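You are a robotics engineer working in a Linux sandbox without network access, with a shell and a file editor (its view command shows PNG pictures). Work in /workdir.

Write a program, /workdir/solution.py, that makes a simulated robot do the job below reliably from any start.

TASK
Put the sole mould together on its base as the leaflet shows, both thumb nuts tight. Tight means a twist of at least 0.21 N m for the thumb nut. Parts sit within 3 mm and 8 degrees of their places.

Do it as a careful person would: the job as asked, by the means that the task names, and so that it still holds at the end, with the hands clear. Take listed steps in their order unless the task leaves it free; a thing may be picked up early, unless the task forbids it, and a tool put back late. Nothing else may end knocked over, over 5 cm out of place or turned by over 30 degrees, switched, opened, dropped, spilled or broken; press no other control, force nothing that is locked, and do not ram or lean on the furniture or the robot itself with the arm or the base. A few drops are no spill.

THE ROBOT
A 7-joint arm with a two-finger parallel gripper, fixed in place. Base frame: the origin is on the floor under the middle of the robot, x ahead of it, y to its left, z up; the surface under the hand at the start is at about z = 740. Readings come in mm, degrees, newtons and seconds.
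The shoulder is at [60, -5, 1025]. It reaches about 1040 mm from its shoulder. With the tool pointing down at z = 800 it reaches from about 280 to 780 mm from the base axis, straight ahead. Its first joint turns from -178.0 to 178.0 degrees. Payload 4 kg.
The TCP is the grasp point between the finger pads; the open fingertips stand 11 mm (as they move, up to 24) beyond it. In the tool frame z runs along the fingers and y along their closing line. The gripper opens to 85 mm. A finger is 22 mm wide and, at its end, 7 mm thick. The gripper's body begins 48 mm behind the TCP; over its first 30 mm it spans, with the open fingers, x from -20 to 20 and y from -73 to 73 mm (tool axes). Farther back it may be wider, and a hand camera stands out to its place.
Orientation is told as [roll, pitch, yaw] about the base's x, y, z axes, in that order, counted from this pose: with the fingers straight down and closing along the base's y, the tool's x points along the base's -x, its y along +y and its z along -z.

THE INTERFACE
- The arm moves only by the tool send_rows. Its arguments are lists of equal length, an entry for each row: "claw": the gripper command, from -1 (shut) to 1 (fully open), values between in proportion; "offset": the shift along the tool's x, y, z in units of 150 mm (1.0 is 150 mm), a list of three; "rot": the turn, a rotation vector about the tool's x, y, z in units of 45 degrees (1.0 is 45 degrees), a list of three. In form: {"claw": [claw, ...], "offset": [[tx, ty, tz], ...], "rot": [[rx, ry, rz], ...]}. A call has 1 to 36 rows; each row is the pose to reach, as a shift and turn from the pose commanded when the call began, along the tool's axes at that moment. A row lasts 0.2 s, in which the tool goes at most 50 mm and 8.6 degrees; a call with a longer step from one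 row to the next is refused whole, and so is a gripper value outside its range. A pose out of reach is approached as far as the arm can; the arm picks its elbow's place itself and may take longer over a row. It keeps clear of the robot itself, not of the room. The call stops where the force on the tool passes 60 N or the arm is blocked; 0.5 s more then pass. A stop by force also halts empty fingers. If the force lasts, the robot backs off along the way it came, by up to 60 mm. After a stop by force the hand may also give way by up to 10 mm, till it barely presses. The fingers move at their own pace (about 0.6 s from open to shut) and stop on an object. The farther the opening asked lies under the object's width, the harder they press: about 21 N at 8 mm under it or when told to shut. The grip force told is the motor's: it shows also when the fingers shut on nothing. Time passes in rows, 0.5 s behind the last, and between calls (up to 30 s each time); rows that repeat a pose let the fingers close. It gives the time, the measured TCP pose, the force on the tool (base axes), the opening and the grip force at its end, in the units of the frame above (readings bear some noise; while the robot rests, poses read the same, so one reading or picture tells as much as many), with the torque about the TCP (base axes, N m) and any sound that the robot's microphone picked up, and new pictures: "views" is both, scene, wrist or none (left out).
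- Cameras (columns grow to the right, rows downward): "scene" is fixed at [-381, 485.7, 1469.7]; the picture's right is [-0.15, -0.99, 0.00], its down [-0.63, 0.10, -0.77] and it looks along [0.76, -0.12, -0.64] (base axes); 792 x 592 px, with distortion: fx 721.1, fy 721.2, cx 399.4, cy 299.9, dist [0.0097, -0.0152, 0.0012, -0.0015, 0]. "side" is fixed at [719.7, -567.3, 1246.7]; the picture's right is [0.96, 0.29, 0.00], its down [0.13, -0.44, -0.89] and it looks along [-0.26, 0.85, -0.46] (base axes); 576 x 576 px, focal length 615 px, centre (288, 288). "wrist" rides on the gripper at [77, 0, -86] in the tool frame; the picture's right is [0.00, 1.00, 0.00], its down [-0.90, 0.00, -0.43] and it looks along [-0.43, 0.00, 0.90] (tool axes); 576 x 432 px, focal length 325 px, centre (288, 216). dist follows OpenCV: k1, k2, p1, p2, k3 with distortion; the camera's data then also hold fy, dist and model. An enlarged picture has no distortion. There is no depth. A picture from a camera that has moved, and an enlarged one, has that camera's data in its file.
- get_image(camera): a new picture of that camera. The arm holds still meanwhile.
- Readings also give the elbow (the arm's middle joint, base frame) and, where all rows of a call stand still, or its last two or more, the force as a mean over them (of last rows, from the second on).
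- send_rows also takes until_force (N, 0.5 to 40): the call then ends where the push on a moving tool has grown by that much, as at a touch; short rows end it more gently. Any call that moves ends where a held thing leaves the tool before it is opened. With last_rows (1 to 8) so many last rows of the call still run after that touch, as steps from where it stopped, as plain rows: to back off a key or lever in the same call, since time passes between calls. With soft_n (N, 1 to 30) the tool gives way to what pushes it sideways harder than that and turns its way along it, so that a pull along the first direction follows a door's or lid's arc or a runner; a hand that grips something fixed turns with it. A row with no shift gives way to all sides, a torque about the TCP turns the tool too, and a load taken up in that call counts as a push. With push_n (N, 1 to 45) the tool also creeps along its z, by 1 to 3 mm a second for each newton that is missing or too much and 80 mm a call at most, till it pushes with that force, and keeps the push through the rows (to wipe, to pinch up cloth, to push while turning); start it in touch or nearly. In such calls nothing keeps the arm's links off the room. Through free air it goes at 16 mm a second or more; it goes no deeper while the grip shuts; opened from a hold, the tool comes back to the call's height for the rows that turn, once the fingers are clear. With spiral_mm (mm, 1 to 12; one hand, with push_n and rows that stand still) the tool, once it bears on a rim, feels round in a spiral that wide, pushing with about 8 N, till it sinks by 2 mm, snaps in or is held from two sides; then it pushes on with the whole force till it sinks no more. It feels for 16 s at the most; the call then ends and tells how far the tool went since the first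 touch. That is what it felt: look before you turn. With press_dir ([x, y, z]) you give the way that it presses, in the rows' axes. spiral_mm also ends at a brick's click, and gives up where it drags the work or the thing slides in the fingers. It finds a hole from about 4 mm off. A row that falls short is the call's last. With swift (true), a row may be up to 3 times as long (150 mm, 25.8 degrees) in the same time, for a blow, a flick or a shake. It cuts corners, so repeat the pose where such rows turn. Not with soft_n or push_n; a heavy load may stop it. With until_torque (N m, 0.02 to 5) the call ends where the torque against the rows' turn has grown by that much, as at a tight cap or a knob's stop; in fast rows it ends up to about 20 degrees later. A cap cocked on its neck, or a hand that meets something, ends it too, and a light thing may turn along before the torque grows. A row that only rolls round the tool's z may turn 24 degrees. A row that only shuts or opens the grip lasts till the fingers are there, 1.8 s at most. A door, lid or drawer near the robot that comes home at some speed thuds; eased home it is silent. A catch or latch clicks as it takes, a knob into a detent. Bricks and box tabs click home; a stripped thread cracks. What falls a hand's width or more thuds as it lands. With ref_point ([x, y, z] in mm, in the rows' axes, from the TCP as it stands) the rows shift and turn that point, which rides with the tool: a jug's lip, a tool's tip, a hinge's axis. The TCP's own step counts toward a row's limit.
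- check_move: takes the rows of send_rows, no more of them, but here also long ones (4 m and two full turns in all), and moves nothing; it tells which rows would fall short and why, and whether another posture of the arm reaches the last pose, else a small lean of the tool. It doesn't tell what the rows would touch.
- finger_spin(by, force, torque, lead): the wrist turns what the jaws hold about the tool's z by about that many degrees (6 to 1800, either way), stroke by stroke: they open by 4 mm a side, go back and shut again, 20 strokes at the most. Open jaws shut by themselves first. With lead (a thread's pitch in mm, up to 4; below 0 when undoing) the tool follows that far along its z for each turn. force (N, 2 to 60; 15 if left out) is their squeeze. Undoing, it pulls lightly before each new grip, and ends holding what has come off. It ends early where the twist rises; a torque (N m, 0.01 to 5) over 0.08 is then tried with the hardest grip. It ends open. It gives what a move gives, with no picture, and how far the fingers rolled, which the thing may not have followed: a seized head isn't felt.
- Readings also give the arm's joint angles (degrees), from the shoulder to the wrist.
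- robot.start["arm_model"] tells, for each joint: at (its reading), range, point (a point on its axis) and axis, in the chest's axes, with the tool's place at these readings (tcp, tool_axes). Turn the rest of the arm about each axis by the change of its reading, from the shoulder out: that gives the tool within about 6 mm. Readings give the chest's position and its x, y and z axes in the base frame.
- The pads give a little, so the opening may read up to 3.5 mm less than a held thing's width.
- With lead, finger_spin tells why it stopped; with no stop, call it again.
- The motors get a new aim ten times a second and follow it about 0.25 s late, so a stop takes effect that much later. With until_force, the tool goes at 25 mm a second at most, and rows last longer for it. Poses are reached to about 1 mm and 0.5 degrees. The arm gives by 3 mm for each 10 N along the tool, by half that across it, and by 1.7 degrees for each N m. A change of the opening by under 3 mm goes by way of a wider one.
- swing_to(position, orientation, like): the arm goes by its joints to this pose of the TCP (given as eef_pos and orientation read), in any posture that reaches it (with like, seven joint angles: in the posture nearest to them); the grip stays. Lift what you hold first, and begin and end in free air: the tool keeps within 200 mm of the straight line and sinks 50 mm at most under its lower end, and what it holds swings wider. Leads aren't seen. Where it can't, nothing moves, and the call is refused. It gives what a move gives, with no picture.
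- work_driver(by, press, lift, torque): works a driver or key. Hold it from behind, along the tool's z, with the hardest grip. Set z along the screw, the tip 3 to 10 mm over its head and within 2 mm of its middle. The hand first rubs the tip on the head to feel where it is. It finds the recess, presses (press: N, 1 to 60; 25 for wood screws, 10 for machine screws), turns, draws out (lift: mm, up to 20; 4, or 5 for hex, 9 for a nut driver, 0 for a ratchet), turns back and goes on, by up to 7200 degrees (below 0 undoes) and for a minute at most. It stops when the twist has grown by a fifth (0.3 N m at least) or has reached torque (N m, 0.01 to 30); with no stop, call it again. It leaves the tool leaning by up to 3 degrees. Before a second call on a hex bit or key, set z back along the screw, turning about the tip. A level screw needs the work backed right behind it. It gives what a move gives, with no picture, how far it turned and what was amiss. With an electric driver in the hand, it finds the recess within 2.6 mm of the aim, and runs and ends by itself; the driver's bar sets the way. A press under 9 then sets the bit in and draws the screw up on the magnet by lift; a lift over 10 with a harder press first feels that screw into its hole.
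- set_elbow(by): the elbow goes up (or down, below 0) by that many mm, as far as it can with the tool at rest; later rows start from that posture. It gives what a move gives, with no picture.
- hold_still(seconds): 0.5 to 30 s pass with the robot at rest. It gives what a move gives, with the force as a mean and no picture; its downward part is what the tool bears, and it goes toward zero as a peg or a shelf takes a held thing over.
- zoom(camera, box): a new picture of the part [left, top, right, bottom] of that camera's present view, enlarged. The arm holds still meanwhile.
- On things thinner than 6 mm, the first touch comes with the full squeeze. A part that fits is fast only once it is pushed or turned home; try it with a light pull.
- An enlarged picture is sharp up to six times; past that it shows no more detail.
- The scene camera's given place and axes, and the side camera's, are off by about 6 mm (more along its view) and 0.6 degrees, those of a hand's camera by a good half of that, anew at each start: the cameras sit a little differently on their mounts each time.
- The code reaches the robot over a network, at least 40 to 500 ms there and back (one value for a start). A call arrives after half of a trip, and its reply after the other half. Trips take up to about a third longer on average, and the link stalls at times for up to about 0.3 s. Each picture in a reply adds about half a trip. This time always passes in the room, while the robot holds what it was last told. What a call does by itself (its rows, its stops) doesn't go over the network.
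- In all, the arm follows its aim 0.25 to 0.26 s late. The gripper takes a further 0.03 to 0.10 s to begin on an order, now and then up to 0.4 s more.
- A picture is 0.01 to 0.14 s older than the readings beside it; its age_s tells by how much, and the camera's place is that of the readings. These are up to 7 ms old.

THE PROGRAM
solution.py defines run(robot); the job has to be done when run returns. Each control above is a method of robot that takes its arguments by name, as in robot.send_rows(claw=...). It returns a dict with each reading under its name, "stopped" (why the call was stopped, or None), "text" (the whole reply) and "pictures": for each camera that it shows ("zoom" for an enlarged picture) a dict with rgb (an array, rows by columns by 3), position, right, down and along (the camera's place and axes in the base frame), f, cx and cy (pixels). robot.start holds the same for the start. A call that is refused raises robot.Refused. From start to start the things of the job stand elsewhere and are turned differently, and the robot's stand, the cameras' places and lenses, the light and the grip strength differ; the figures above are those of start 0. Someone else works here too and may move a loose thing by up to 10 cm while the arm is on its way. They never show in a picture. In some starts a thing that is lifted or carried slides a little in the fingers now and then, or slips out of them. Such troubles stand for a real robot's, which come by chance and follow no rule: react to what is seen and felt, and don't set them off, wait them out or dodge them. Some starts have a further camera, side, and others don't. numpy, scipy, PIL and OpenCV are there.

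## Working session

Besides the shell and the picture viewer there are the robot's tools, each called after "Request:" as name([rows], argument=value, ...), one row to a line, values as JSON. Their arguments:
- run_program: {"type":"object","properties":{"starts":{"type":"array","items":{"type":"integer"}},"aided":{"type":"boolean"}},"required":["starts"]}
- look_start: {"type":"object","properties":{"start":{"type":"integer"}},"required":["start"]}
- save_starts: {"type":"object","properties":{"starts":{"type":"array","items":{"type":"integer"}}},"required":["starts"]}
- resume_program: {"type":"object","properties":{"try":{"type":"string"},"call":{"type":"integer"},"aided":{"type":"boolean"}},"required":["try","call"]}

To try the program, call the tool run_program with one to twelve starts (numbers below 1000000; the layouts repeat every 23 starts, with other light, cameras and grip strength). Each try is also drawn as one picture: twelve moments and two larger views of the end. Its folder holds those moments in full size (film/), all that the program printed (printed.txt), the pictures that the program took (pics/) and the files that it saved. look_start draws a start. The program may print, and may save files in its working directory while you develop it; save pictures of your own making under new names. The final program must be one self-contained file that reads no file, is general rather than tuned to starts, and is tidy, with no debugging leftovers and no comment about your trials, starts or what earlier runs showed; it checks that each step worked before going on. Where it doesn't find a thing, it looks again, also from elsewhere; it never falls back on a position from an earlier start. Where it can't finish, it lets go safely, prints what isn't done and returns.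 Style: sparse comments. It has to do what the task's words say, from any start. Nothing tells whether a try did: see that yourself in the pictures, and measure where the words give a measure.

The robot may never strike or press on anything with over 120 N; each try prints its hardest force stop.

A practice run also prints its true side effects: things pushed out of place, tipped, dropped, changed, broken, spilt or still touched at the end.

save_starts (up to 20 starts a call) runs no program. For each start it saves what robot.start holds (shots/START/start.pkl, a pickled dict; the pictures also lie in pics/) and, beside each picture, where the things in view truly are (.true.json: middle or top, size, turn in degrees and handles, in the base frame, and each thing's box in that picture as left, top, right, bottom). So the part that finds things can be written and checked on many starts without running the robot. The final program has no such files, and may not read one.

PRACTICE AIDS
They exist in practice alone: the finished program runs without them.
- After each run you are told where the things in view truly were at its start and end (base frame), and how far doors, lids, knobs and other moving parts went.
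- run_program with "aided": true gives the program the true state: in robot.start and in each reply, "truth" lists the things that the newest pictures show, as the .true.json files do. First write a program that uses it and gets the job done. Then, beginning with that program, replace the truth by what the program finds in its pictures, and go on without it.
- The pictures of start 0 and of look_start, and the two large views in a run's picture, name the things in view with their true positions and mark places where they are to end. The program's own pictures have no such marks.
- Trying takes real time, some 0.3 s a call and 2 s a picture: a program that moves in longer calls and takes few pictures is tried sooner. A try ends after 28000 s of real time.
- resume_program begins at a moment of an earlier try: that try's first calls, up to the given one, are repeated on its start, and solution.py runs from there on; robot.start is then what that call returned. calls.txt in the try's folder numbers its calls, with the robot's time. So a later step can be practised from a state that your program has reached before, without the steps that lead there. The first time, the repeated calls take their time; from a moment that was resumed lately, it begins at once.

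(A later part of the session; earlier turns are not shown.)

```bash
cd /workdir/dev; cat c_shapes.py d_vision.py
```

```text
# ---------------------------------------------------------------- parts

def disc(r, x=0.0, y=0.0):
    a = (np.arange(48) + 0.5) * np.pi / 24
    return np.c_[x + r * np.cos(a), y + r * np.sin(a)]


def slab(length, width, r, x=0.0, y=0.0):
    return disc(r, x, y) + np.sign(disc(1)) * [length / 2 - r, width / 2 - r]


def pairs(*numbers):
    return np.reshape(numbers, (-1, 2)).astype(float)


def lifted(xy, z):
    return np.c_[xy, np.full(len(xy), float(z))]


def trace(polygon):
    """Points spread along a closed polygon, and the outward normals there."""
    sides = np.roll(polygon, -1, 0) - polygon
    ends = np.r_[0, np.cumsum(norm(sides))]
    count = int(np.clip(ends[-1], 20, 70 + ends[-1] / 5))
    at = (np.arange(count) + 0.5) * ends[-1] / count
    i = np.searchsorted(ends, at) - 1
    along = sides[i] / norm(sides[i])[:, None]
    sense = np.sign(cv2.contourArea(polygon.astype(np.float32), True))
    return polygon[i] + along * (at - ends[i])[:, None], sense * along[:, ::-1] * [1, -1]


class Prism:
    """An upright piece of a part; holes are (x, y, radius), marks are polygons printed on its top."""

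    def __init__(self, outline, low, high, holes=(), marks=(), shows='top sides foot'):
        self.outline, self.low, self.high, self.shows = outline, low, high, shows
        self.holes = [disc(r, x, y) for x, y, r in holes]
        self.rim = trace(outline)
        self.inner = [trace(p) for p in [*self.holes, *marks]]
        self.centre = outline.mean(0)
        self.round = np.ptp(norm(outline - self.centre)) < 0.01

    def edges(self, eye):
        """Points, directions and kinds (0 rim, 1 hole or mark, 2 side) of the edges turned to the eye."""
        xy, out = self.rim
        lines = [(xy, out, self.high, 0)] * ('top' in self.shows) + [(p, n, self.high, 1) for p, n in self.inner]
        if 'foot' in self.shows:
            seen = ((eye[:2] - xy) * out).sum(1) * (self.high - self.low) > 1.5 * norm(eye)
            lines.append((xy[seen], out[seen], self.low, 2))
        rows = [np.c_[lifted(p, z), lifted(n[:, ::-1] * [-1, 1], 0), np.full(len(p), kind)] for p, n, z, kind in lines]
        r, d = norm(xy[0] - self.centre), eye[:2] - self.centre
        if 'sides' in self.shows and self.round and norm(d) > 0.25 * norm(eye):
            for side in (1, -1):
                a = np.arctan2(d[1], d[0]) + side * np.arccos(min(r / norm(d), 1))
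                x, y = self.centre + r * np.array([np.cos(a), np.sin(a)])
                rows.append([(x, y, z, 0, 0, 1, 2) for z in np.arange(self.low + 1, self.high - 0.5, 1.5)])
        return np.vstack([np.zeros((0, 7)), *rows])


class Shape:
    """A kind of part, its origin on its underside. Its face is the prism that it is known by.

    Grips are (x, y, closing direction, width, height of the fingertips); turns counts its equal headings,
    0 for a round part; entry is how high over its seat it meets its guides.
    """

    def __init__(self, name, colour, prisms, grips=(), entry=0, turns=1, face=0, spot=None):
        self.name, self.colour, self.grips, self.entry, self.turns, self.spot = name, colour, grips, entry, turns, spot
        self.face = prisms[face]
        self.prisms = sorted(prisms, key=lambda p: -p.high)
        self.height = self.prisms[0].high
        self.drop = max([0] + [-grip[4] for grip in grips])
        self.reach = max(norm(p.outline).max() for p in prisms)
        grid = np.linspace(-self.reach, self.reach, 25 if self.reach > 50 else 13)
        depth = {(x, y): min([cv2.pointPolygonTest(self.face.outline.astype(np.float32), (x, y), True)] +
                             [-cv2.pointPolygonTest(h.astype(np.float32), (x, y), True) for h in self.face.holes])
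                 for x in grid for y in grid}
        self.skin = np.array([p for p, d in depth.items() if d > 1.2])
        self.around = (self.face.rim[0] + self.face.rim[1] * (3 + 0.6 * self.face.high))[::3]


def sole_piece(name, x, y, outline, holes, grips, entry=12, colour='grey', height=12):
    """A flat part that is given in the base's axes, and its place on the base."""
    prism = Prism(outline - [x, y], 0, height, [(a - x, b - y, r) for a, b, r in holes])
    shape = Shape(name, colour, [prism], [(a - x, b - y, *rest) for a, b, *rest in grips], entry)
    shape.seat = shift(x, y)
    return shape


PIN_HOLES = [(x, y) for x in (-74, 74) for y in (-36, 36)]
STUDS = [(-104, 0), (104, 0)]
DOWELS = [(-61, -2, 18.7), (-47, -2, 18.7), (-27, -7, 8.7), (-3, 6, 8.7), (22, 14, 8.7), (22, -14, 8.7),
          (51, 13, 8.7), (51, -7, 8.7)]
PLATE = 20.0

BASE = Shape('base', 'navy', [
    Prism(slab(256, 124, 3), 0, PLATE, [(x, y, 5.3) for x, y in PIN_HOLES], [pairs(104, -43, 104, -57, 124, -50)]),
    *[Prism(disc(3.9, x, y), PLATE, PLATE + 52, shows='') for x, y in STUDS],
    *[Prism(disc(2.5, x, y), PLATE, PLATE + h, shows='') for x, y, h in DOWELS]], spot=(110, -50, 'brass'))
HEEL = sole_piece('heel insert', -55, -2, pairs(
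    -70.4, 10.7, -72.1, 8.6, -73.7, 5.6, -74.8, 1.8, -75.2, -1.5, -75.1, -3.5, -73.8, -8.6, -72.3, -11.9, -69.9, -14.8,
    -66.9, -17.1, -62.8, -19, -55.6, -20.6, -49.3, -21.1, -34.7, -20.9, -34.7, 15.1, -40.9, 16.5, -48.4, 17.3,
    -51.8, 17.3, -59.2, 16.2, -62.5, 15.4, -67, 13.4),
    [(-61, -2, 3), (-47, -2, 3)], [(-49, -1.9, 90, 38.4, 2.5), (-55, -2, 0, 40.5, 2.5)], 19)
WAIST = sole_piece('waist insert', -15, -3, pairs(
    3, 20, -3.8, 15.7, -7.3, 13.9, -11.1, 12.6, -15, 11.8, -19, 11.6, -22.5, 11.9, -33.3, 14.3, -33.3, -20.9,
    -26.3, -20.9, -18.8, -21.8, -7.7, -23.7, 3, -26.1),
    [(-27, -7, 3), (-3, 6, 3), (-15, -2, 6.6)], [(-21.5, -4.3, 85, 36, 2.5), (-15.15, -3, 0, 36.3, 2.5)])
BALL = sole_piece('ball insert', 22, 0, pairs(
    39.4, 28.5, 32.8, 28.4, 18.4, 26.6, 13.9, 25.5, 10.3, 24.1, 7.1, 22.5, 4.6, 20.9, 4.6, -26.6, 10.6, -27.9,
    13.8, -28.2, 18.3, -28.2, 33, -26.6, 39.4, -25.2),
    [(22, 14, 3), (22, -14, 3)], [(24, -0.2, 97, 54.7, 2.5), (22, 0, 0, 34.8, 2.5)])
TOE = sole_piece('toe insert', 58, 2, pairs(
    65.7, 22.6, 60.6, 24.8, 55.2, 26.3, 44.1, 28, 41, 28.2, 41, -24.6, 45, -23.1, 51, -20.4, 55.1, -18.3, 58.9, -16,
    62.4, -13.5, 65.9, -10.6, 68.8, -7.6, 71.5, -3.9, 73.7, 1.1, 74.8, 4.7, 75.2, 6.5, 75.2, 9.1, 73.7, 13.9,
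    71.8, 17.4, 69.2, 20.3),
    [(51, 13, 3), (51, -7, 3)], [(58.1, 6, 0, 34.2, 2.5), (45.1, 1.3, 81, 52.2, 2.5)])
RED = sole_piece('red side frame', 0, 36, pairs(
    -90, 48, -90, 0.7, -77, 0.7, -75, 6.6, -72.6, 10.6, -68.1, 14.5, -62.1, 17.1, -56.1, 18.2, -48.1, 18.6, -38.1, 17.4,
    -23.1, 13.7, -19.1, 13.3, -15.1, 13.5, -11.2, 14.4, -8.2, 15.6, 6.8, 24.3, 12.9, 26.9, 17.9, 28.1, 34.9, 30.2,
    39.9, 30.3, 55.9, 27.9, 62.9, 25.6, 67, 23.7, 69.9, 21.7, 73.4, 17.8, 75, 14.8, 76.7, 9.8, 76.7, 5.8, 75.6, 0.7,
    90, 0.7, 90, 48),
    [(-74, 36, 5.8), (74, 36, 5.8)], [(-16, 30.65, 90, 34.7, 14.5)], 36, 'red', 24)
BLUE = sole_piece('blue side frame', 0, -36, pairs(
    90, -48, 90, -0.9, 75, -0.9, 72.9, -5.3, 70.8, -8.3, 67.2, -12.1, 64.4, -14.5, 56.4, -19.8, 44.3, -25.5,
    39.3, -27.2, 33.3, -28.5, 17.2, -30.2, 10.2, -29.6, -3.7, -26.3, -22.8, -23.2, -29.9, -22.9, -51.8, -23.1,
    -55.8, -22.6, -62.8, -21.1, -65.8, -19.8, -70.7, -16.4, -73.3, -13.5, -75.4, -9.5, -76.7, -4.5, -77, -0.9,
    -90, -0.9, -90, -48),
    [(-74, -36, 5.8), (74, -36, 5.8)], [(17, -38.5, 90, 19.2, 14)], 36, 'blue', 24)
CORE = Shape('heel core', 'orange', [Prism(slab(27.6, 19.6, 5), 0, 9, [(-7, 0, 3.1), (7, 0, 3.1)])],
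             [(0, 0, 90, 19.6, 2), (0, 0, 0, 27.6, 2)], 7, turns=2)
LID = Shape('lid', 'grey', [
    Prism(slab(236, 96, 4), 0, 8, [(x, y, 5.7) for x, y in PIN_HOLES] + [(x, y, 5.2) for x, y in STUDS]),
    Prism(slab(60, 32, 4), 8, 24, [(0, 0, 5.57)])], [(0, 0, 90, 32, 10.5), (0, 0, 0, 60, 10.5)], 28, turns=2)
PLUG = Shape('size plug', 'brass', [Prism(disc(5.6), 20, 20.8, shows='top'), Prism(disc(5.85), 0.6, 20, shows='sides foot')],
             [(0, 0, 0, 11.8, 13.5)], 12, turns=0)
PIN = Shape('guide pin', 'grey', [Prism(disc(3.6), 48, 51, shows='top'), Prism(disc(5), 2, 48, shows='sides foot')],
            [(0, 0, 0, 10, 33)], 15, turns=0)
BUSH = Shape('sprue bush', 'brass', [Prism(disc(10.8), 14.8, 25.6, [(0, 0, 5.7)]), Prism(disc(4.8), 0.3, 14, shows='sides foot')],
             [(0, 0, 0, 22, 16)], 14, turns=0)
WASHER = Shape('washer', 'grey', [Prism(disc(11), 0, 4, [(0, 0, 4.4)], shows='top foot')], [(0, 0, 0, 22, -1.5)], 20, turns=0)
NUT = Shape('thumb nut', 'black', [Prism(disc(14.05), 6, 16, [(0, 0, 4.3)]), Prism(disc(10), 0, 6, shows='')],
            [(0, 0, 0, 28, 4)], 10, turns=0)
RACK = Shape('rack', 'wood', [Prism(slab(200, 100, 4), 0, 20, [(75, -25, 6)]),
                              *[Prism(slab(10, 32, 1, x, -25), 20, 27.2, shows='') for x in (-49, 11)]])
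RACKED = {PIN: [(x, 25, 4) for x in (-75, -25, 25, 75)], WASHER: [(x, -25, 27.3) for x in (-49, 11)]}

# In the leaflet's order: the part, the part that takes it, and its seat there.
STEPS = [(WAIST, BASE, raised(WAIST.seat, PLATE)), (HEEL, BASE, raised(HEEL.seat, PLATE)),
         (TOE, BASE, raised(TOE.seat, PLATE)), (BALL, BASE, raised(BALL.seat, PLATE)),
         (CORE, BASE, shift(-54, -2, PLATE + 12)), (PLUG, WAIST, shift(0, 1, 0)),
         *[(PIN, BASE, shift(x, y, 4.7)) for x, y in PIN_HOLES],
         (BLUE, BASE, raised(BLUE.seat, PLATE)), (RED, BASE, raised(RED.seat, PLATE)),
         (LID, BASE, shift(z=PLATE + 24)), (BUSH, LID, shift(z=10)),
         *[(WASHER, BASE, shift(x, y, PLATE + 32)) for x, y in STUDS],
         *[(NUT, BASE, shift(x, y, PLATE + 36)) for x, y in STUDS]]


# ---------------------------------------------------------------- vision

CAMERA = shift(76.7, 0, -86.5) @ turn(y=-25.5) @ turn(z=90)
# log(red / green), log(blue / green), tolerance, least and most brightness against the table
COLOURS = {'table': (-0.19, -0.13, 0.11, 0.2, 3), 'grey': (0.01, 0.04, 0.16, 0.55, 9), 'navy': (-0.06, 0.17, 0.16, 0, 0.9),
           'black': (0, 0.1, 0.2, 0, 0.7), 'blue': (-0.33, 0.33, 0.22, 0, 9), 'red': (0.7, -0.06, 0.3, 0, 9),
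           'orange': (0.55, -0.55, 0.27, 0, 9), 'brass': (0.15, -0.8, 0.42, 0, 9), 'wood': (0.27, -0.3, 0.18, 0, 9)}
LEVEL = np.array([30, 30, 0.001, 0.001, 0.001, 20])


def block(*spans):
    """Corners of a block from (half x, least y, most y, z) cross-sections."""
    return np.array([(x, y, z) for half, a, b, z in spans for x in (-half, half) for y in (a, b)], float)


def finger_blocks(width):
    y, tip = width / 2, tip_reach(width)
    blocks = [block((11, y, y + 7.5, tip), (11, y, y + 13, tip - 38)),
              block((14, y + 3, y + 19, tip - 34), (20, 8 + y / 3, 52 + y / 2, -62))]
    return blocks + [b * [1, -1, 1] for b in blocks]


def sample(image, uv, border=0):
    count = uv.size // 2
    places = np.resize(np.clip(uv - 0.5, -9, 9999).astype(np.float32), (count // 256 + 1, 256, 2))
    values = cv2.remap(image, places, None, cv2.INTER_LINEAR, borderValue=border)
    return values.reshape(-1, *image.shape[2:])[:count].reshape(uv.shape[:-1] + image.shape[2:])


class View:
    """A picture of the hand's camera. The mount is the camera's true place against its told one."""

    def __init__(self, picture, width, mount, light=None):
        self.told = np.eye(4)
        self.told[:3] = np.c_[picture['right'], picture['down'], picture['along'], picture['position']]
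        self.f, self.centre, self.width = picture['f'], np.array([picture['cx'], picture['cy']]), width
        rgb = picture['rgb'].astype(np.float32) + 4
        self.size = np.array(rgb.shape[1::-1])
        self.glow = cv2.GaussianBlur((rgb / 128) ** 2.2, (0, 0), 0.8)
        soft = np.log(cv2.GaussianBlur(rgb, (0, 0), 1.2))
        self.chroma = np.dstack([soft[..., 0] - soft[..., 1], soft[..., 2] - soft[..., 1], soft[..., 1]])
        green = (self.chroma[..., :2].max(2) < -0.03) & (self.chroma[..., :2].sum(2) < -0.2)
        self.light = np.array([-0.19, -0.13, 4.9]) if light is None else light.copy()
        if green.mean() > 0.15:
            self.light = np.median(self.chroma[green], axis=0)
        self.masks = {}
        self.remount(mount)

    def remount(self, mount):
        self.pose = self.told @ mount
        self.eye = self.pose[:3, 3]
        self.tool = self.told @ inv(CAMERA)
        self.hand = np.zeros(self.size[::-1], np.uint8)
        for corners in finger_blocks(self.width):
            cv2.fillConvexPoly(self.hand, cv2.convexHull(self.project(apply(self.tool, corners)).astype(np.int32)), 1)

    def project(self, points):
        local = (points - self.eye) @ self.pose[:3, :3]
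        return self.centre + self.f * local[..., :2] / np.maximum(local[..., 2:], 10)

    def ground(self, uv, z):
        rays = np.c_[(uv - self.centre) / self.f, np.ones(len(uv))] @ self.pose[:3, :3].T
        return self.eye + rays * (z - self.eye[2]) / np.minimum(rays[:, 2:], -0.2)

    def colour(self, name):
        if name not in self.masks:
            a, b, tolerance, least, most = COLOURS[name]
            c = self.chroma - (self.light - [*COLOURS['table'][:2], 0]).astype(np.float32)
            near, bright = np.hypot(c[..., 0] - a, np.maximum(c[..., 1], -0.9) - b) < tolerance, np.exp(c[..., 2])
            self.masks[name] = near & (bright > least) & (bright < most)
        return (self.masks[name] & (self.hand == 0)).astype(np.float32)

    def cover(self, mask, prism, T):
        for z in np.linspace(prism.low, prism.high, 2 + int((prism.high - prism.low) / 2.5)):
            cv2.fillPoly(mask, [self.project(apply(T, lifted(prism.outline, z))).astype(np.int32)], 1)

    def hidden(self, bodies=()):
        """The pixels taken up by the fingers and by these (shape, pose) pairs."""
        mask = self.hand.copy()
        for shape, T in bodies:
            for prism in shape.prisms:
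                self.cover(mask, prism, T)
        return cv2.dilate(mask, np.ones((5, 5), np.uint8))

    def edges(self, shape, T, hidden, floor=0):
        """The shape's edges that are in sight above the floor, and the share of its rims and holes they make up."""
        mask, eye, rows, total = hidden.copy(), apply(inv(T), self.eye), [], 0
        for prism in shape.prisms:
            edges = prism.edges(eye)
            points = apply(T, edges[:, :3])
            uv = self.project(points)
            inside = (uv > 3).all(1) & (uv < self.size - 3).all(1)
            rows.append(edges[inside & (sample(mask, uv, 1) == 0) & (points[:, 2] > floor)])
            total += (edges[:, 6] < 2).sum()
            self.cover(mask, prism, T)
        rows = np.vstack(rows)
        return rows, (rows[:, 6] < 2).sum() / total

    def nearest_edges(self, points, directions, span):
        """For each point, the picture's edge across its direction: place, normal and whether there is one."""
        uv = self.project(points)
        along = self.project(points + 0.01 * directions) - uv
        along /= norm(along)[:, None] + 1e-12
        normals = along[:, ::-1] * [-1, 1]
        steps = np.arange(-span - 1, span + 1.01, 0.5)
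        line = uv[:, None] + normals[:, None] * steps[:, None]
        strips = [sample(self.glow, np.clip(line + k * along[:, None], 0.5, self.size - 0.5)) for k in (-1, 0, 1)]
        profile = sum(strips) / 3
        slope = norm(profile[:, 2:] - profile[:, :-2]) / 1.73
        askew = norm(strips[2] - strips[0])[:, 2:-2] / 3.46
        before, here, after = slope[:, :-2], slope[:, 1:-1], slope[:, 2:]
        contrast = 41 * here / profile[:, 2:-2].mean(2) ** 0.77
        peak = (here >= before) & (here > after) & (contrast > 2) & (askew < 0.6 * here)
        merit = peak * np.sqrt(np.minimum(contrast, 25)) * np.exp(-0.5 * (steps[2:-2] / span) ** 2)
        i = np.arange(len(uv)), merit.argmax(1)
        offset = steps[2:-2][i[1]] + 0.25 * (before - after)[i] / np.minimum((before + after - 2 * here)[i], -1e-9)
        found = peak[i]
        return uv + normals * np.where(found, offset, 0)[:, None], normals, found


class Fit:
    """A shape's pose drawn onto the edges in a view; slack is how far it may stray, in its own axes."""

    def __init__(self, view, shape, guess, slack=LEVEL, hidden=None, span=3.0, floor=0):
        hidden = view.hidden() if hidden is None else hidden
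        stiffness = np.diag(1 / np.square(np.array(slack, float) * [1, 1, 1, 1, 1, 1 if shape.turns else 1e-4]))
        self.shape, self.view, self.pose, self.quality, self.support = shape, view, guess, 0.0, 0.0
        scale = view.f / norm(guess[:3, 3] - view.eye)
        for pixels in np.geomspace(max(span * scale, 2.5), 2, 4):
            edges, self.seen = view.edges(shape, self.pose, hidden, floor)
            if len(edges) < 10:
                return
            self.points = edges[:, :3]
            self.marks, self.normals, self.found = view.nearest_edges(
                apply(self.pose, self.points), edges[:, 3:6] @ self.pose[:3, :3].T, pixels)
            for _ in range(4):
                miss = self.miss(self.pose)
                slopes = np.array([self.miss(self.pose @ screw(step)) - miss for step in 0.01 * np.eye(6)]) / 0.01
                weighted = slopes * self.found / (1 + (4 * miss / pixels) ** 2)
                strayed = unscrew(inv(guess) @ self.pose)
                self.pose = self.pose @ screw(-np.linalg.solve(weighted @ slopes.T + stiffness,
                                                               weighted @ miss + stiffness @ strayed))
        good = self.found & (abs(self.miss(self.pose)) < 0.65 + 0.25 * scale)
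        shares = [good[edges[:, 6] == kind].mean() for kind in (0, 1) if (edges[:, 6] == kind).sum() > 8]
        self.support = good.mean()
        self.quality = float(np.mean(shares) + min(shares)) / 2 if shares else 0.0

    def miss(self, T):
        return ((self.view.project(apply(T, self.points)) - self.marks) * self.normals).sum(1)

    def tint(self, colour, xy, z):
        uv = self.view.project(apply(self.pose, lifted(xy, z)))
        seen = sample(self.view.hand, uv, 1) == 0
        return sample(self.view.colour(colour), uv)[seen].mean() if seen.any() else 0.5

    def looks_right(self):
        shape = self.shape
        spot = not shape.spot or self.tint(shape.spot[2], disc(1.5, *shape.spot[:2]), shape.face.high) > 0.6
        return spot and self.tint(shape.colour, shape.skin, shape.face.high) > 0.5


def plan_view(view, low, high, cell, z):
    """A grid on the height z, and where its points are in the picture."""
    grid = np.dstack(np.meshgrid(*(np.arange(a, b + cell, cell) for a, b in zip(low, high)), [z]))
    return grid[..., :2], view.project(grid)


def likely_places(view, shape, z, cell, near, within):
    """Groups of places that have the shape's colour and, in a wide search, the table or the rack round them."""
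    top = z + shape.face.high
    corners = view.ground(view.size * pairs(0, 0, 1, 0, 0, 1, 1, 1), top)[:, :2]
    low, high = np.maximum(corners.min(0), view.eye[:2] - 450), np.minimum(corners.max(0), view.eye[:2] + 450)
    xy, uv = plan_view(view, low, high, 2 * cell, top)
    window = (2 * int(min(shape.reach * 0.3, 15) / cell) + 1,) * 2
    likely = cv2.blur(sample(view.colour(shape.colour), uv), window) > (0.6 if len(shape.skin) > 150 else 0.3)
    if near is not None:
        likely &= norm(xy - near[:2]) < within
    if within > 30 and likely.any():
        ring = view.project(lifted(disc(shape.reach + 12)[::3], 0) + lifted(xy[likely], top)[:, None])
        clear = view.colour('table') + view.colour('wood') + view.hand * np.float32(0.4)
        likely[likely] = sample(clear, ring, 0.4).mean(1) > 0.45
    count, groups = cv2.connectedComponents(cv2.dilate(likely.astype(np.uint8), np.ones((3, 3))))
    return [xy[groups == k] for k in range(1, count)]


def matches(view, shape, z, cell, places):
    """The level poses at these places that agree best with the picture's edges and colours."""
    top, margin = z + shape.face.high, cell * (int(shape.reach / cell) + 4)
    low = places.min(0) - margin
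    xy, uv = plan_view(view, low, places.max(0) + margin, cell, top)
    stride = np.array([1, xy.shape[1]])
    at = np.round((places - low) / cell).astype(int) @ stride
    seen = 1 - sample(view.hidden().astype(np.float32), uv, 1)
    skin = np.maximum(sample(view.colour(shape.colour), uv), 0.5 * (1 - seen)).ravel()
    blur = max(0.3, 0.4 * cell * view.f / (view.eye[2] - top))
    tone = 170 * sample(cv2.GaussianBlur(view.glow, (0, 0), blur), uv) ** 0.25
    gx, gy = (cv2.Sobel(tone, cv2.CV_32F, k, 1 - k) / 8 for k in (1, 0))
    xx, xy, yy = (gx * gx).sum(2), (gx * gy).sum(2), (gy * gy).sum(2)
    angle, strength, square = np.arctan2(2 * xy, xx - yy) / 2, np.sqrt(xx + yy), np.ones((3, 3))
    strength = (strength > 0.75 * cv2.dilate(strength, square)) * np.clip((strength - 2) / 6, 0, 1) * cv2.erode(seen, square)
    answers = [cv2.dilate(strength * cv2.pow(np.cos(angle - k * np.pi / 12), 12), square) for k in range(12)]
    answers = np.array([np.maximum(cv2.GaussianBlur(a, (3, 3), 0), 0.4 * (1 - seen)).ravel() for a in answers])

    def cells(xy, yaw):
        return np.round(xy @ turn(z=yaw)[:2, :2].T / cell).astype(int) @ stride

    def response(lines, yaw, spots):
        xy, normals = (np.vstack(part) for part in zip(*lines))
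        xy, normals = xy[::1 + len(xy) // 40], normals[::1 + len(xy) // 40]
        bins = np.round(np.arctan2(normals[:, 1], normals[:, 0]) * 12 / np.pi + yaw / 15).astype(int) % 12
        return answers[bins, spots[:, None] + cells(xy, yaw)].mean(1)

    scored = []
    for yaw in np.arange(0, 360 / shape.turns, min(12, 130 * cell / shape.reach)) if shape.turns else [0.0]:
        tint = skin[at[:, None] + cells(shape.skin[::1 + len(shape.skin) // 20], yaw)].mean(1)
        keep = np.flatnonzero(tint > 0.6)
        if not len(keep):
            continue
        score = response([shape.face.rim], yaw, at[keep])
        if shape.face.inner:
            score = 0.6 * score + 0.4 * response(shape.face.inner, yaw, at[keep])
        score *= 0.6 + 0.4 * tint[keep]
        scored += [(score[i], *places[keep[i]], yaw) for i in np.argsort(-score)[:20] if score[i] > 0.4]
    best = []
    for score, x, y, yaw in sorted(scored, reverse=True):
        if len(best) < 4 and all(np.hypot(x - a, y - b) > 5 * cell or abs(wrap((yaw - c) * shape.turns)) > 30
                                 for _, a, b, c in best):
            best.append((score, x, y, yaw))
    return [flat(x, y, z, yaw) for score, x, y, yaw in best if score > 0.75 * best[0][0]]


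def find(view, shape, z, slack=LEVEL, near=None, within=np.inf, hidden=None, floor=0):
    """The fits of the shape standing on the height z, the surest first."""
    cell, hidden = 2.0 if shape.reach > 50 else 1.0, view.hidden() if hidden is None else hidden
    guesses = [T for places in likely_places(view, shape, z, cell, near, within) for T in matches(view, shape, z, cell, places)]
    fits = [Fit(view, shape, T, slack, hidden, floor=floor) for T in guesses]
    return sorted((f for f in fits if f.quality > 0.55 and f.seen > 0.5 and f.looks_right()), key=lambda f: -f.quality)


def calibrate(fits):
    """The camera's mount and the base's pose that agree best with fits of the base from several sides."""
    first = fits[0].pose

    def base(v):
        return flat(*first[:3, 3] + v[6:9], heading(first) + v[9])

    def misses(v):
        for fit in fits:
            fit.view.pose = fit.view.told @ screw(v)
            fit.view.eye = fit.view.pose[:3, 3]
        return np.concatenate([*[fit.miss(base(v))[fit.found] for fit in fits], v[:6] / [15, 15, 15, 2, 2, 2]])

    v = least_squares(misses, least_squares(misses, np.zeros(10), loss='soft_l1').x, loss='cauchy', f_scale=0.5).x
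    return screw(v), base(v), np.median(abs(misses(v)))
```

```bash
cd /workdir/dev; cat e_plan.py
```

```text
# ---------------------------------------------------------------- planning

TILTS = (0, 8, -8, 16, 24, -16, 32, 40, 48, 56)
LEANS = (0, 7, -7, 14, -14, 21, -21, 28, -28)
HAND_BLOCKS = [block((38, -45, 45, -62), (46, -46, 46, -200)), block((16, -18, 18, -70), (16, -18, 18, -100)) + [78, 0, 0],
               block((12, -18, 18, -95), (12, -18, 18, -125)) - [50, 0, 0], block((20, -48, 48, -145), (20, -48, 48, -170)) + [60, 0, 0]]
GROUND_LOW, GROUND_CELL = np.array([-1000.0, -1100.0]), 5.0


class Thing:
    """A part in the room; once mounted, its place is kept against its host."""

    def __init__(self, shape, place, host=None):
        self.shape, self.place, self.host = shape, place, host

    @property
    def pose(self):
        return self.host.pose @ self.place if self.host else self.place


@lru_cache(None)
def hand_points(opening):
    weights = [np.kron([1 - c, c], np.kron([1 - a, a], [1 - b, b]))
               for a in np.linspace(0, 1, 6) for b in (0, 0.5, 1) for c in (0, 0.1, 0.3, 0.6, 1)]
    return np.vstack([np.array(weights) @ corners for corners in finger_blocks(opening) + HAND_BLOCKS])


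def footprint(prism, T):
    top = apply(T, lifted(prism.outline, prism.high))
    if slant(T) < 10:
        return top[:, :2], top[:, 2].max()
    both = np.vstack([top, apply(T, lifted(prism.outline, prism.low))])
    return cv2.convexHull(both[:, :2].astype(np.float32))[:, 0], both[:, 2].max()


class Relief:
    """The heights of the things round a place. What isn't seen to be table may be a wall."""

    def __init__(self, things, centre, table, off_table):
        self.low, self.table, self.off_table = centre[:2] - 220, table, off_table
        self.heights = np.full((440, 440), table, np.float32)
        prints = [footprint(p, t.pose) for t in things if norm(t.pose[:2, 3] - centre[:2]) < 400 for p in t.shape.prisms]
        for outline, top in sorted(prints, key=lambda p: p[1]):
            cv2.fillPoly(self.heights, [np.round((outline - self.low) * 8).astype(np.int32)], float(top), shift=3)
        self.near, self.wide = (cv2.dilate(self.heights, cv2.getStructuringElement(cv2.MORPH_ELLIPSE, (n, n))) for n in (3, 9))

    def room(self, reach):
        """Whether bare table lies this far round the centre."""
        ring = (self.low + 220 + disc(reach + 20) - GROUND_LOW) / GROUND_CELL + 0.5
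        column, row = np.indices(self.heights.shape) - 220
        return sample(self.off_table, ring).max() == 0 and self.heights[np.hypot(column, row) < reach].max() < self.table + 1

    def cost(self, T, opening):
        """What it takes to put the tool there: 10 and more if it can't be done."""
        effort = max(strain(T), strain(raised(T, 70)))
        if effort > 1.15:
            return 10 * effort
        points = apply(T, hand_points(round(opening)))
        column, row = np.clip(np.round(points[:, :2] - self.low).astype(int), 0, 439).T
        near, wide = ((heights[row, column] - points[:, 2]).max() for heights in (self.near, self.wide))
        outside = sample(self.off_table, (points[:, :2] - GROUND_LOW) / GROUND_CELL + 0.5)
        wall = np.max((outside > 5) * (self.table + 20 + 1.4 * outside - points[:, 2]))
        return 10 * (near > 0.3) + 0.6 * (wide > 0.3) + min(wall / 20, 2) + 0.3 * effort + 10 * max(effort - 0.9, 0)


def headings(shape):
    return [turn(z=a) for a in range(0, 360, 360 // shape.turns if shape.turns else 15)]


def holds(shape, leans=(0,)):
    """The tool's poses on a part, with the width that it grips and how awkward each one is."""
    for tilt, lean, (rank, (x, y, direction, width, tip)) in product(TILTS, leans, enumerate(shape.grips)):
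        slope = abs(np.sin(np.radians(lean)))
        height = max(tip - slope * width / 2, min(tip, 2) + slope * (width / 2 + 11)) + 11 * abs(np.sin(np.radians(tilt)))
        for flip in (90, -90) if shape.turns == 1 else (90,):
            fingers = flat(x, y, height, direction + flip) @ DOWN @ shift(0.18 * tilt) @ turn(x=lean) @ turn(y=tilt)
            yield fingers @ shift(z=-tip_reach(width)), width, 0.5 * rank + max(tilt / 16, -tilt / 7) + abs(lean) / 5


class Plan:
    """How to take a part from its pose to a seat or, with none given, just to lift it."""

    def __init__(self, shape, pose, source, seat=None, target=None):
        self.cost = np.inf
        for grip, width, awkward in holds(shape, LEANS if seat is None and shape.reach > 50 else (0,)):
            if awkward >= self.cost:
                continue
            cost, i, gap = min((source.cost(pose @ spin @ grip, width + gap) + 3 / gap, i, gap)
                               for i, spin in enumerate(headings(shape)) for gap in (16, 8))
            cost += awkward + (0 if seat is None else drop_off(shape, seat, inv(grip), width, target)[0])
            if cost < self.cost:
                self.cost, self.spin, self.grip, self.width, self.opening = cost, headings(shape)[i], grip, width, width + gap

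    def pick(self, pose):
        return pose @ self.spin @ self.grip


def drop_off(shape, seat, hold, width, relief):
    """The cost of putting a held part on the seat, the heading that is best for it and the room to open."""
    cost, i, gap = min((relief.cost(raised(seat @ spin @ inv(hold), shape.drop), width + gap - 6) + 2 / gap, i, gap)
                       for i, spin in enumerate(headings(shape)) for gap in (10, 4))
    return cost, seat @ headings(shape)[i], gap


def stroke(nut, relief):
    """The tool's first and last hold on a nut for one clockwise stroke, as a pose and an angle."""
    options = []
    for grip, width, awkward in holds(NUT):
        costs = [relief.cost(nut @ spin @ grip, width + 12) for spin in headings(NUT)]
        for first in range(24):
            for count in range(3, 13):
                worst = max(costs[first - k] for k in range(count + 1))
                options.append((worst + awkward + 12 / count, 15 * count, headings(NUT)[first] @ grip))
    return min(options, key=lambda option: option[0])


def vantage(target, distance, roll, tilt):
    """A pose of the tool from which its camera sees the target over the fingers."""
    camera = tool_pose(target, roll, tilt) @ CAMERA
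    camera[:3, 3] = target
    T = camera @ shift(0, 0.1 * distance, -distance) @ inv(CAMERA)
    for _ in range(30):
        if strain(T) > 0.85:
            T = shift(*polar(radius(T[:3, 3]) * 0.96 + 20, azimuth(T[:3, 3]), T[2, 3]) - T[:3, 3]) @ T
    return T
```

```bash
cd /workdir/dev; cat f_job.py
```

```text
# ---------------------------------------------------------------- the job

ANY_HEIGHT = LEVEL + [0, 0, 6, 0, 0, 0]
SEARCH_ORDER = (RACK, LID, RED, BLUE, WAIST, BALL, HEEL, TOE, NUT, BUSH, CORE, PLUG, PIN, WASHER)
CARRY_HEIGHT = 84
THREAD, PITCH, TIGHT = 6.0, 1.25, 0.25
ASIDE = [np.zeros(2)] * 2 + [*disc(0.8)[::8], *disc(1.6)[3::6], *disc(2.5)[::4]]


class Job:
    def __init__(self, robot):
        self.robot, self.arm = robot, Arm(robot)
        self.mount, self.light, self.table = np.eye(4), None, 740.0
        self.things, self.held = [], None
        self.ground = np.zeros((441, 421), np.uint8)

    # ------------------------------------------------------------ moving and looking

    def hanging(self, T):
        """How far the fingers, or what they hold, reach under the TCP."""
        points = [[0, 0, 26]]
        if self.arm.load:
            points += [p for prism in self.held.shape.prisms for z in (prism.low, prism.high)
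                       for p in apply(self.held.place, lifted(prism.outline, z))]
        return T[2, 3] - apply(T, points)[:, 2].min()

    def clear(self, T):
        """The pose, raised till it clears all that is on the table."""
        return raised(T, max(0, self.table + CARRY_HEIGHT + self.hanging(T) - T[2, 3]))

    def move(self, goal, opening=None):
        arm = self.arm
        stops = [self.clear(T) for T in (arm.aim, goal) if self.clear(T)[2, 3] > T[2, 3] + 1]
        if arm.follow(arm.route([*stops, goal], 24 if arm.load else 42), opening) and arm.reply['stopped']:
            raise Trouble(arm.reply['stopped'])
        arm.lift_elbow()

    def look(self):
        reply = self.robot.get_image(camera='wrist')
        view = View(reply['pictures']['wrist'], self.arm.width, self.mount, self.light)
        self.light = view.light
        self.arm.agree_with(view.tool)
        return view

    def look_from(self, T):
        self.move(self.clear(T))
        if not self.arm.load and self.arm.opening < 85:
            self.arm.grip(85)
        return self.look()

    def sweep(self, height=230):
        """Pictures of the whole table, to both sides till it ends."""
        views, start = [], azimuth(self.robot.start['eef_pos'])
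        for way in (1, -1):
            for k in range(way < 0, 6):
                angle, rings = np.clip(start + 30 * way * k, -100, 100), [(400, 25), (620, 33)]
                pair = [self.look_from(tool_pose(polar(r, angle, self.table + height), 0, tilt))
                        for r, tilt in rings[::1 - k % 2 * 2]]
                views += pair
                ahead = np.array([polar(r, angle + way * a, self.table) for r in range(300, 850, 20) for a in (20, 25)])
                if way * angle == 100 or max(sample(view.colour('table'), view.project(ahead)).mean() for view in pair) < 0.04:
                    break
        return views

    def look_round(self, place):
        return [self.look_from(vantage(place, 270, roll, tilt)) for roll, tilt in ((-70, 0), (0, 16), (70, 0))]

    # ------------------------------------------------------------ keeping stock

    def survey(self):
        for height in (230, 190, 270):
            views = self.sweep(height)
            try:
                self.find_base(views)
                return self.take_stock(views)
            except Trouble as trouble:
                print(f'Looking again: {trouble}.')
        raise Trouble('the base was not found')

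    def find_base(self, views):
        fits = [fit for view in views for fit in find(view, BASE, self.table, ANY_HEIGHT)]
        if not fits:
            raise Trouble('the base is not in sight')
        pose, close = max(fits, key=lambda f: f.quality * f.seen).pose, []
        for roll, tilt in ((-105, 0), (-35, 25), (35, 0), (105, 20), (0, 12)):
            view = self.look_from(vantage(apply(pose, [0, 0, PLATE]), 250, roll, tilt))
            for fit in find(view, BASE, pose[2, 3], ANY_HEIGHT, pose[:3, 3], 130)[:1]:
                close.append(Fit(view, BASE, fit.pose, [9, 9, 9, 2, 2, 2], span=2))
                pose = flat(*fit.pose[:2, 3], self.table, heading(fit.pose))
        close = [fit for fit in close if apart(fit.pose, pose) < 25]
        if len(close) < 3:
            raise Trouble('the base is not seen clearly')
        mount, pose, miss = calibrate(close)
        if miss > 0.7:
            raise Trouble('the views of the base disagree')
        self.mount, self.table, self.base = mount, pose[2, 3], Thing(BASE, pose)
        self.things = [self.base]
        views += [fit.view for fit in close]
        for view in views:
            view.remount(self.mount)

    def of(self, shape, loose=True):
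        return [t for t in self.things if t.shape is shape and not (loose and t.host)]

    def missing(self, shape):
        wanted = max(1, sum(step[0] is shape for step in STEPS))
        return wanted > len(self.of(shape, False)) + bool(self.arm.load and self.held.shape is shape)

    def taken(self, pose):
        """Whether a known thing lies there."""
        return any(cv2.pointPolygonTest(t.shape.face.outline.astype(np.float32), apply(inv(t.pose), pose[:3, 3])[:2].tolist(), True) > -3
                   for t in self.things if t.shape is not RACK or pose[2, 3] < self.table + 2)

    def floor(self, shape, pose):
        """The height under which a part in a hole is out of sight."""
        return self.table + 20 if shape is PIN and pose[2, 3] > self.table + 2 else 0

    def take_stock(self, views):
        """Adds the parts that are still missing, and what is seen of the table."""
        for shape in SEARCH_ORDER:
            for rack in self.of(RACK):
                for T in (rack.pose @ shift(*slot) for slot in RACKED.get(shape, ())):
                    if self.missing(shape) and not self.taken(T) and any(
                            find(view, shape, T[2, 3], near=T[:3, 3], within=4, floor=self.floor(shape, T)) for view in views):
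                        self.things.append(Thing(shape, T))
            fits = []
            for view in views:
                if self.missing(shape):
                    fits += find(view, shape, self.table)
                    for fit in fits:
                        if fit.quality * fit.seen > 0.85 and self.missing(shape) and not self.taken(fit.pose):
                            self.things.append(Thing(shape, fit.pose))
            for fit in sorted(fits, key=lambda f: -f.quality * f.seen):
                if self.missing(shape) and not self.taken(fit.pose):
                    self.things.append(Thing(shape, fit.pose))
        for view in views:
            _, uv = plan_view(view, GROUND_LOW, GROUND_LOW + GROUND_CELL * (np.array(self.ground.shape[::-1]) - 1), GROUND_CELL, self.table)
            self.ground |= sample(view.colour('table'), uv) > 0.7
        for thing in self.things:
            outline = (footprint(thing.shape.face, thing.pose)[0] - GROUND_LOW) / GROUND_CELL
            cv2.fillPoly(self.ground, [np.round(outline).astype(np.int32)], 1)
        solid = cv2.morphologyEx(self.ground, cv2.MORPH_CLOSE, np.ones((9, 9)))
        self.off_table = cv2.distanceTransform(1 - solid, cv2.DIST_L2, 3) * GROUND_CELL
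        self.note('stock')

    def review(self, views):
        """Forgets the loose things that the views show to be gone, and looks for all that is missing."""
        for thing in [t for t in self.things if not t.host and t is not self.base]:
            fits = [Fit(view, thing.shape, thing.pose, floor=self.floor(thing.shape, thing.pose)) for view in views]
            fits = [fit for fit in fits if fit.seen > 0.7 and norm(fit.pose[:3, 3] - fit.view.eye) < 400]
            if fits and not any(fit.quality > 0.5 and fit.looks_right() for fit in fits):
                self.things.remove(thing)
        self.take_stock(views)

    def search(self, shape):
        """Looks for a part, first round the hand and then all over the table."""
        self.review(self.look_round(np.r_[self.arm.pose[:2, 3], self.table]))
        for height in (190, 240):
            if not self.of(shape):
                self.review(self.sweep(height))
        if not self.of(shape):
            raise Stuck(f'the {shape.name} was not found')

    def relief(self, pose, without=None):
        return Relief([t for t in self.things if t is not without], pose[:3, 3], self.table, self.off_table)

    def spot(self, thing, view, within):
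        """Looks for a loose thing round its last place and takes over what is seen."""
        pose, others = thing.pose, [t for t in self.of(thing.shape) if t is not thing]
        fits = find(view, thing.shape, pose[2, 3], near=pose[:3, 3], within=within, floor=self.floor(thing.shape, pose))
        fits = [fit for fit in fits if all(apart(fit.pose, t.pose) > 10 for t in others)]
        if fits:
            thing.place = min((fits[0].pose @ spin for spin in headings(thing.shape)), key=lambda T: abs(heading(inv(pose) @ T)))
        return bool(fits)

    def screen(self, view, thing):
        """The pixels in which the fingers, their load or other parts of the mould hide the thing."""
        top = thing.pose[2, 3] + thing.shape.face.high
        bodies = [(t.shape, t.pose) for t in self.things if t.host and t is not thing and t.pose[2, 3] + t.shape.height > top]
        return view.hidden(bodies + ([(self.held.shape, view.tool @ self.held.place)] if self.arm.load else []))

    def track(self, thing, view, least=0.06):
        """Renews the pose of the base or of a part on it; tells whether the view shows it well enough for that."""
        fit = Fit(view, thing.shape, thing.pose, hidden=self.screen(view, thing), span=2 if thing.host else 3)
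        self.note('track', fit, thing)
        if fit.quality < 0.6 or fit.seen < least:
            return False
        change = unscrew(inv(thing.pose) @ fit.pose)
        trust = 1 if norm(change[:2]) > 2 else np.clip(2.5 * fit.seen, 0.4, 0.9)
        thing.place = thing.place @ screw(trust * change)
        return True

    def track_base(self, view):
        """Makes sure of the base's pose, from other sides if need be; tells whether this view did."""
        if self.track(self.base, view):
            return True
        for roll, x, y in ((0, 0, 80), (0, 0, -80), (-60, 0, 0), (60, 0, 0)):
            T = self.clear(flat(*view.tool[:3, 3], 0) @ turn(z=roll) @ shift(*-view.tool[:3, 3]) @ view.tool @ shift(x, y))
            if strain(T) < 1 and self.track(self.base, self.look_from(T)):
                return False
        raise Trouble('the base is not where it was')

    # ------------------------------------------------------------ handling

    def take(self, thing, seat):
        """Grips the thing so that it can go to the seat; tells whether there was such a grip."""
        arm, shape = self.arm, thing.shape
        for _ in range(3):
            before = thing.pose
            plan = Plan(shape, before, self.relief(before), seat, self.relief(seat, thing))
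            direct = plan.cost < 10
            if not direct:
                plan = Plan(shape, before, self.relief(before))
            self.note('plan', plan, direct)
            if plan.cost > 10:
                raise Trouble(f'the {shape.name} is out of reach')
            view = self.look_from(raised(plan.pick(before), 110 if shape.reach > 50 else 75))
            if not self.spot(thing, view, 8) and not (before[2, 3] < self.table + 2 and self.spot(thing, view, 130)):
                self.things.remove(thing)
                raise Trouble(f'the {shape.name} is not where it was')
            self.note('seen', view, thing, before)
            if apart(before, thing.pose) < 8 and (not shape.turns or abs(heading(inv(before) @ thing.pose)) < 8):
                break
        pick = plan.pick(thing.pose)
        arm.line(raised(pick, 40), opening=plan.opening)
        if arm.line(pick, step=3, until_force=5) and arm.pose[2, 3] > pick[2, 3] + 3:
            raise Trouble(f'the fingers met something beside the {shape.name}')
        arm.grip(0)
        self.note('grip', pick)
        if not -4.5 < arm.width - plan.width < 3:
            arm.grip(plan.opening)
            raise Trouble(f'the fingers missed the {shape.name}')
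        self.things.remove(thing)
        self.held = Thing(shape, inv(arm.pose) @ thing.pose @ plan.spin)
        arm.load = arm.width
        return direct

    def see_held(self, view):
        """Renews the held part's place in the fingers, in which it may have slid or swung."""
        shape, hold, slack = self.held.shape, self.held.place, [2, 2, 0.7, 1.5, 1.5, 3]
        best = Fit(view, shape, view.tool @ hold, slack)
        self.note('held', best, hold)
        pads, merit = shift(z=tip_reach(self.arm.width) - 6), best.support + 0.1
        for x, z, angle in product((0, -4, 4), (0, 2.5, 5, 8), (0, -6, 6, -13, 13)):
            doubt = 0.01 * (abs(x) + z) + 0.005 * abs(angle)
            if merit < 1 - doubt:
                fit = Fit(view, shape, view.tool @ shift(x, 0, z) @ pads @ turn(y=angle) @ inv(pads) @ hold, slack)
                if fit.support - doubt > merit:
                    best, merit = fit, fit.support - doubt
                    self.note('slid', best, hold)
        self.held.place = inv(view.tool) @ best.pose

    def lower(self, goal, touches):
        """Lowers the held part by light touches, each a little aside of the last; gives how far it stays over the goal."""
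        arm, entry = self.arm, self.held.shape.entry
        self.move(raised(goal, max(self.clear(goal)[2, 3], arm.aim[2, 3]) - goal[2, 3]))
        for height in (entry + 10, entry + 5):
            arm.line(raised(goal, height), step=10)
        centre, lowest, misses = np.zeros(2), entry, 0
        while misses < touches:
            aside = centre + ASIDE[misses]
            arm.line(shift(*aside, -3) @ goal, step=1.1, until_force=3.5)
            height = arm.pose[2, 3] - goal[2, 3]
            self.note('down', goal, aside)
            if height < 2:
                break
            centre, lowest, misses = (aside, height, 1) if height < lowest - 2.5 else (centre, lowest, misses + 1)
            if misses < touches:
                arm.follow([raised(arm.aim, 2.5), shift(*centre + ASIDE[misses], height + 2.5) @ goal], until_force=20)
        return height

    def let_go(self, gap):
        arm = self.arm
        arm.line(raised(arm.aim, max(0, arm.pose[2, 3] - arm.aim[2, 3] - 0.5)))
        arm.grip(arm.load + gap + 1)
        arm.line(raised(arm.aim, 70))

    def set_down(self, seat=None):
        """Puts the held part on a free place of the table, so that it can go on to the seat from there."""
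        arm, shape, hold = self.arm, self.held.shape, self.held.place
        places = [polar(r, a, self.table) for r in range(440, 660, 35) for a in range(-100, 101, 4)]
        places = [p for p in places if self.relief(shift(*p)).room(shape.reach + 35)]
        options = []
        for p in sorted(places, key=lambda p: norm(p - arm.pose[:3, 3]) + 0.3 * abs(radius(p) - 540))[:12:3]:
            relief = self.relief(shift(*p))
            for yaw in range(0, 360 // shape.turns, 30) if shape.turns else (0,):
                cost, pose, gap = drop_off(shape, flat(*p, yaw), hold, arm.load, relief)
                if cost < 10 and seat is not None:
                    cost += Plan(shape, pose, relief, seat, self.relief(seat)).cost
                options.append((cost, pose, gap))
            if min(option[0] for option in options) < 5:
                break
        if not options:
            raise Stuck(f'there is no room for the {shape.name}')
        cost, pose, gap = min(options, key=lambda option: option[0])
        self.note('setdown', cost, unscrew(pose))
        self.see_held(self.look_from(pose @ inv(hold)))
        goal = pose @ inv(self.held.place)
        self.move(self.clear(goal))
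        arm.line(raised(goal, -5), step=5, until_force=5)
        self.let_go(gap)
        self.things.append(Thing(shape, pose))

    def put_in(self, shape, host, offset):
        """Brings a part to its seat on the host and leaves it there."""
        arm = self.arm
        if not self.of(shape):
            self.search(shape)
        thing = min(self.of(shape), key=lambda t: radius(t.pose[:3, 3]))
        if not self.take(thing, host.pose @ offset):
            self.set_down(host.pose @ offset)
            if not self.take(self.things[-1], host.pose @ offset):
                raise Trouble(f'no grip takes the {shape.name} to its seat')
        for touches in (8, 16, 28):
            cost, seat, gap = drop_off(shape, host.pose @ offset, self.held.place, arm.load, self.relief(host.pose))
            place = inv(host.pose) @ seat
            view = self.look_from(seat @ inv(self.held.place))
            self.see_held(view)
            if not self.track_base(view):
                view = self.look_from(host.pose @ place @ inv(self.held.place))
                self.see_held(view)
            if host is not self.base:
                self.track(host, view)
            if self.lower(host.pose @ place @ inv(self.held.place), touches) < min(2 + touches / 8, shape.entry - 3):
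                break
        else:
            raise Trouble(f'the {shape.name} does not go in')
        self.let_go(gap)
        thing = Thing(shape, place, host)
        self.things.append(thing)
        self.confirm(thing)
        return thing

    def confirm(self, thing):
        """Checks by sight that a part has stayed in its seat."""
        place = thing.pose[:3, 3]
        for T in (self.arm.aim, vantage(place, 190, -60, 8), vantage(place, 190, 60, 8)):
            view = self.look_from(T)
            self.track(self.base, view)
            height = 4 if thing.shape is NUT else 0.7
            fit = Fit(view, thing.shape, thing.pose, [1, 1, height, 1, 1, 1], self.screen(view, thing), floor=self.table + PLATE)
            self.note('placed', fit, thing)
            if fit.quality > 0.5 and apart(fit.pose, thing.pose) < 2.5:
                return
        raise Stuck(f'the {thing.shape.name} is not in its seat')

    def tighten(self, nut):
        """Runs the nut down stroke by stroke, till the twist shows that it is tight."""
        arm = self.arm
        centre = shift(*nut.pose[:3, 3])
        cost, angle, grip = stroke(centre, self.relief(centre))
        self.note('stroke', cost, angle, slant(grip @ DOWN), roll_of(centre @ grip))
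        if cost > 12:
            raise Stuck('a thumb nut is out of reach')
        self.move(self.clear(centre @ grip), 46)
        arm.line(raised(centre @ grip, 3), step=5, until_force=8)
        bearing, tries = False, 0
        for _ in range(int(12 * 360 / angle)):
            fit = Fit(self.look(), NUT, centre, [0.3, 0.3, 3, 0.01, 0.01, 1])
            self.note('nut', fit, nut)
            if fit.quality > 0.5:
                centre = raised(centre, fit.pose[2, 3] - centre[2, 3])
            arm.line(centre @ grip)
            arm.grip(0)
            if not 23 < arm.width < 31:
                raise Trouble('the fingers missed the thumb nut')
            if bearing:
                twists = []
                for turned in range(3, 31, 3):
                    arm.follow([centre @ turn(z=-turned) @ grip], until_force=40)
                    twists.append(arm.reply['wrist_torque'][2])
                    if twists[-1] > 0.5:
                        break
                self.note('twists', twists, arm.width, arm.reply['grip_force'], arm.force)
                bearing = max(twists) > 0.13
                tries += bearing
                if tries == 2 and slant(grip @ DOWN) < 1:
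                    arm.read(self.robot.finger_spin(by=60, force=30, torque=0.4, lead=1.25)); arm.resync()
                    self.note('spin', arm.reply['text'].splitlines()[-4:], arm.reply['stopped'], arm.reply['wrist_torque'])
                    arm.opening = 46
                    turned = -heading(arm.pose @ inv(centre @ grip))
            else:
                arc = [centre @ shift(z=-PITCH * a / 360) @ turn(z=-a) @ grip for a in np.arange(0, angle + 1, 7.5)]
                bearing = arm.follow(arc[1:], until_torque=0.14)
                turned = -heading(arm.pose @ inv(arc[0])) % 360
                self.note('turned', arc[-1], round(turned), arm.reply['wrist_torque'], arm.reply['joint angles'][2::4])
            arm.grip(46)
            if tries == 3:
                break
            arm.follow([centre @ turn(z=-a) @ grip for a in np.linspace(turned, 0, int(abs(turned) / 22) + 2)[1:]] + [centre @ grip], swift=True)
            arm.lift_elbow()
        arm.line(raised(arm.aim, 70))
        self.look()

    def recover(self):
        arm = self.arm
        self.move(self.clear(arm.aim))
        if arm.load:
            self.set_down()
        self.review(self.look_round(np.r_[arm.pose[:2, 3], self.table]))

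    def do(self, shape, host, offset):
        for _ in range(6):
            try:
                if shape is not NUT:
                    return self.put_in(shape, self.of(host, False)[0], offset)
                return self.tighten(self.put_in(shape, self.base, raised(offset, THREAD)))
            except Trouble as trouble:
                print(f'Trying again: {trouble}.')
                self.recover()
        raise Stuck(f'the {shape.name} could not be put in')

    def note(self, *args):
        pass
```

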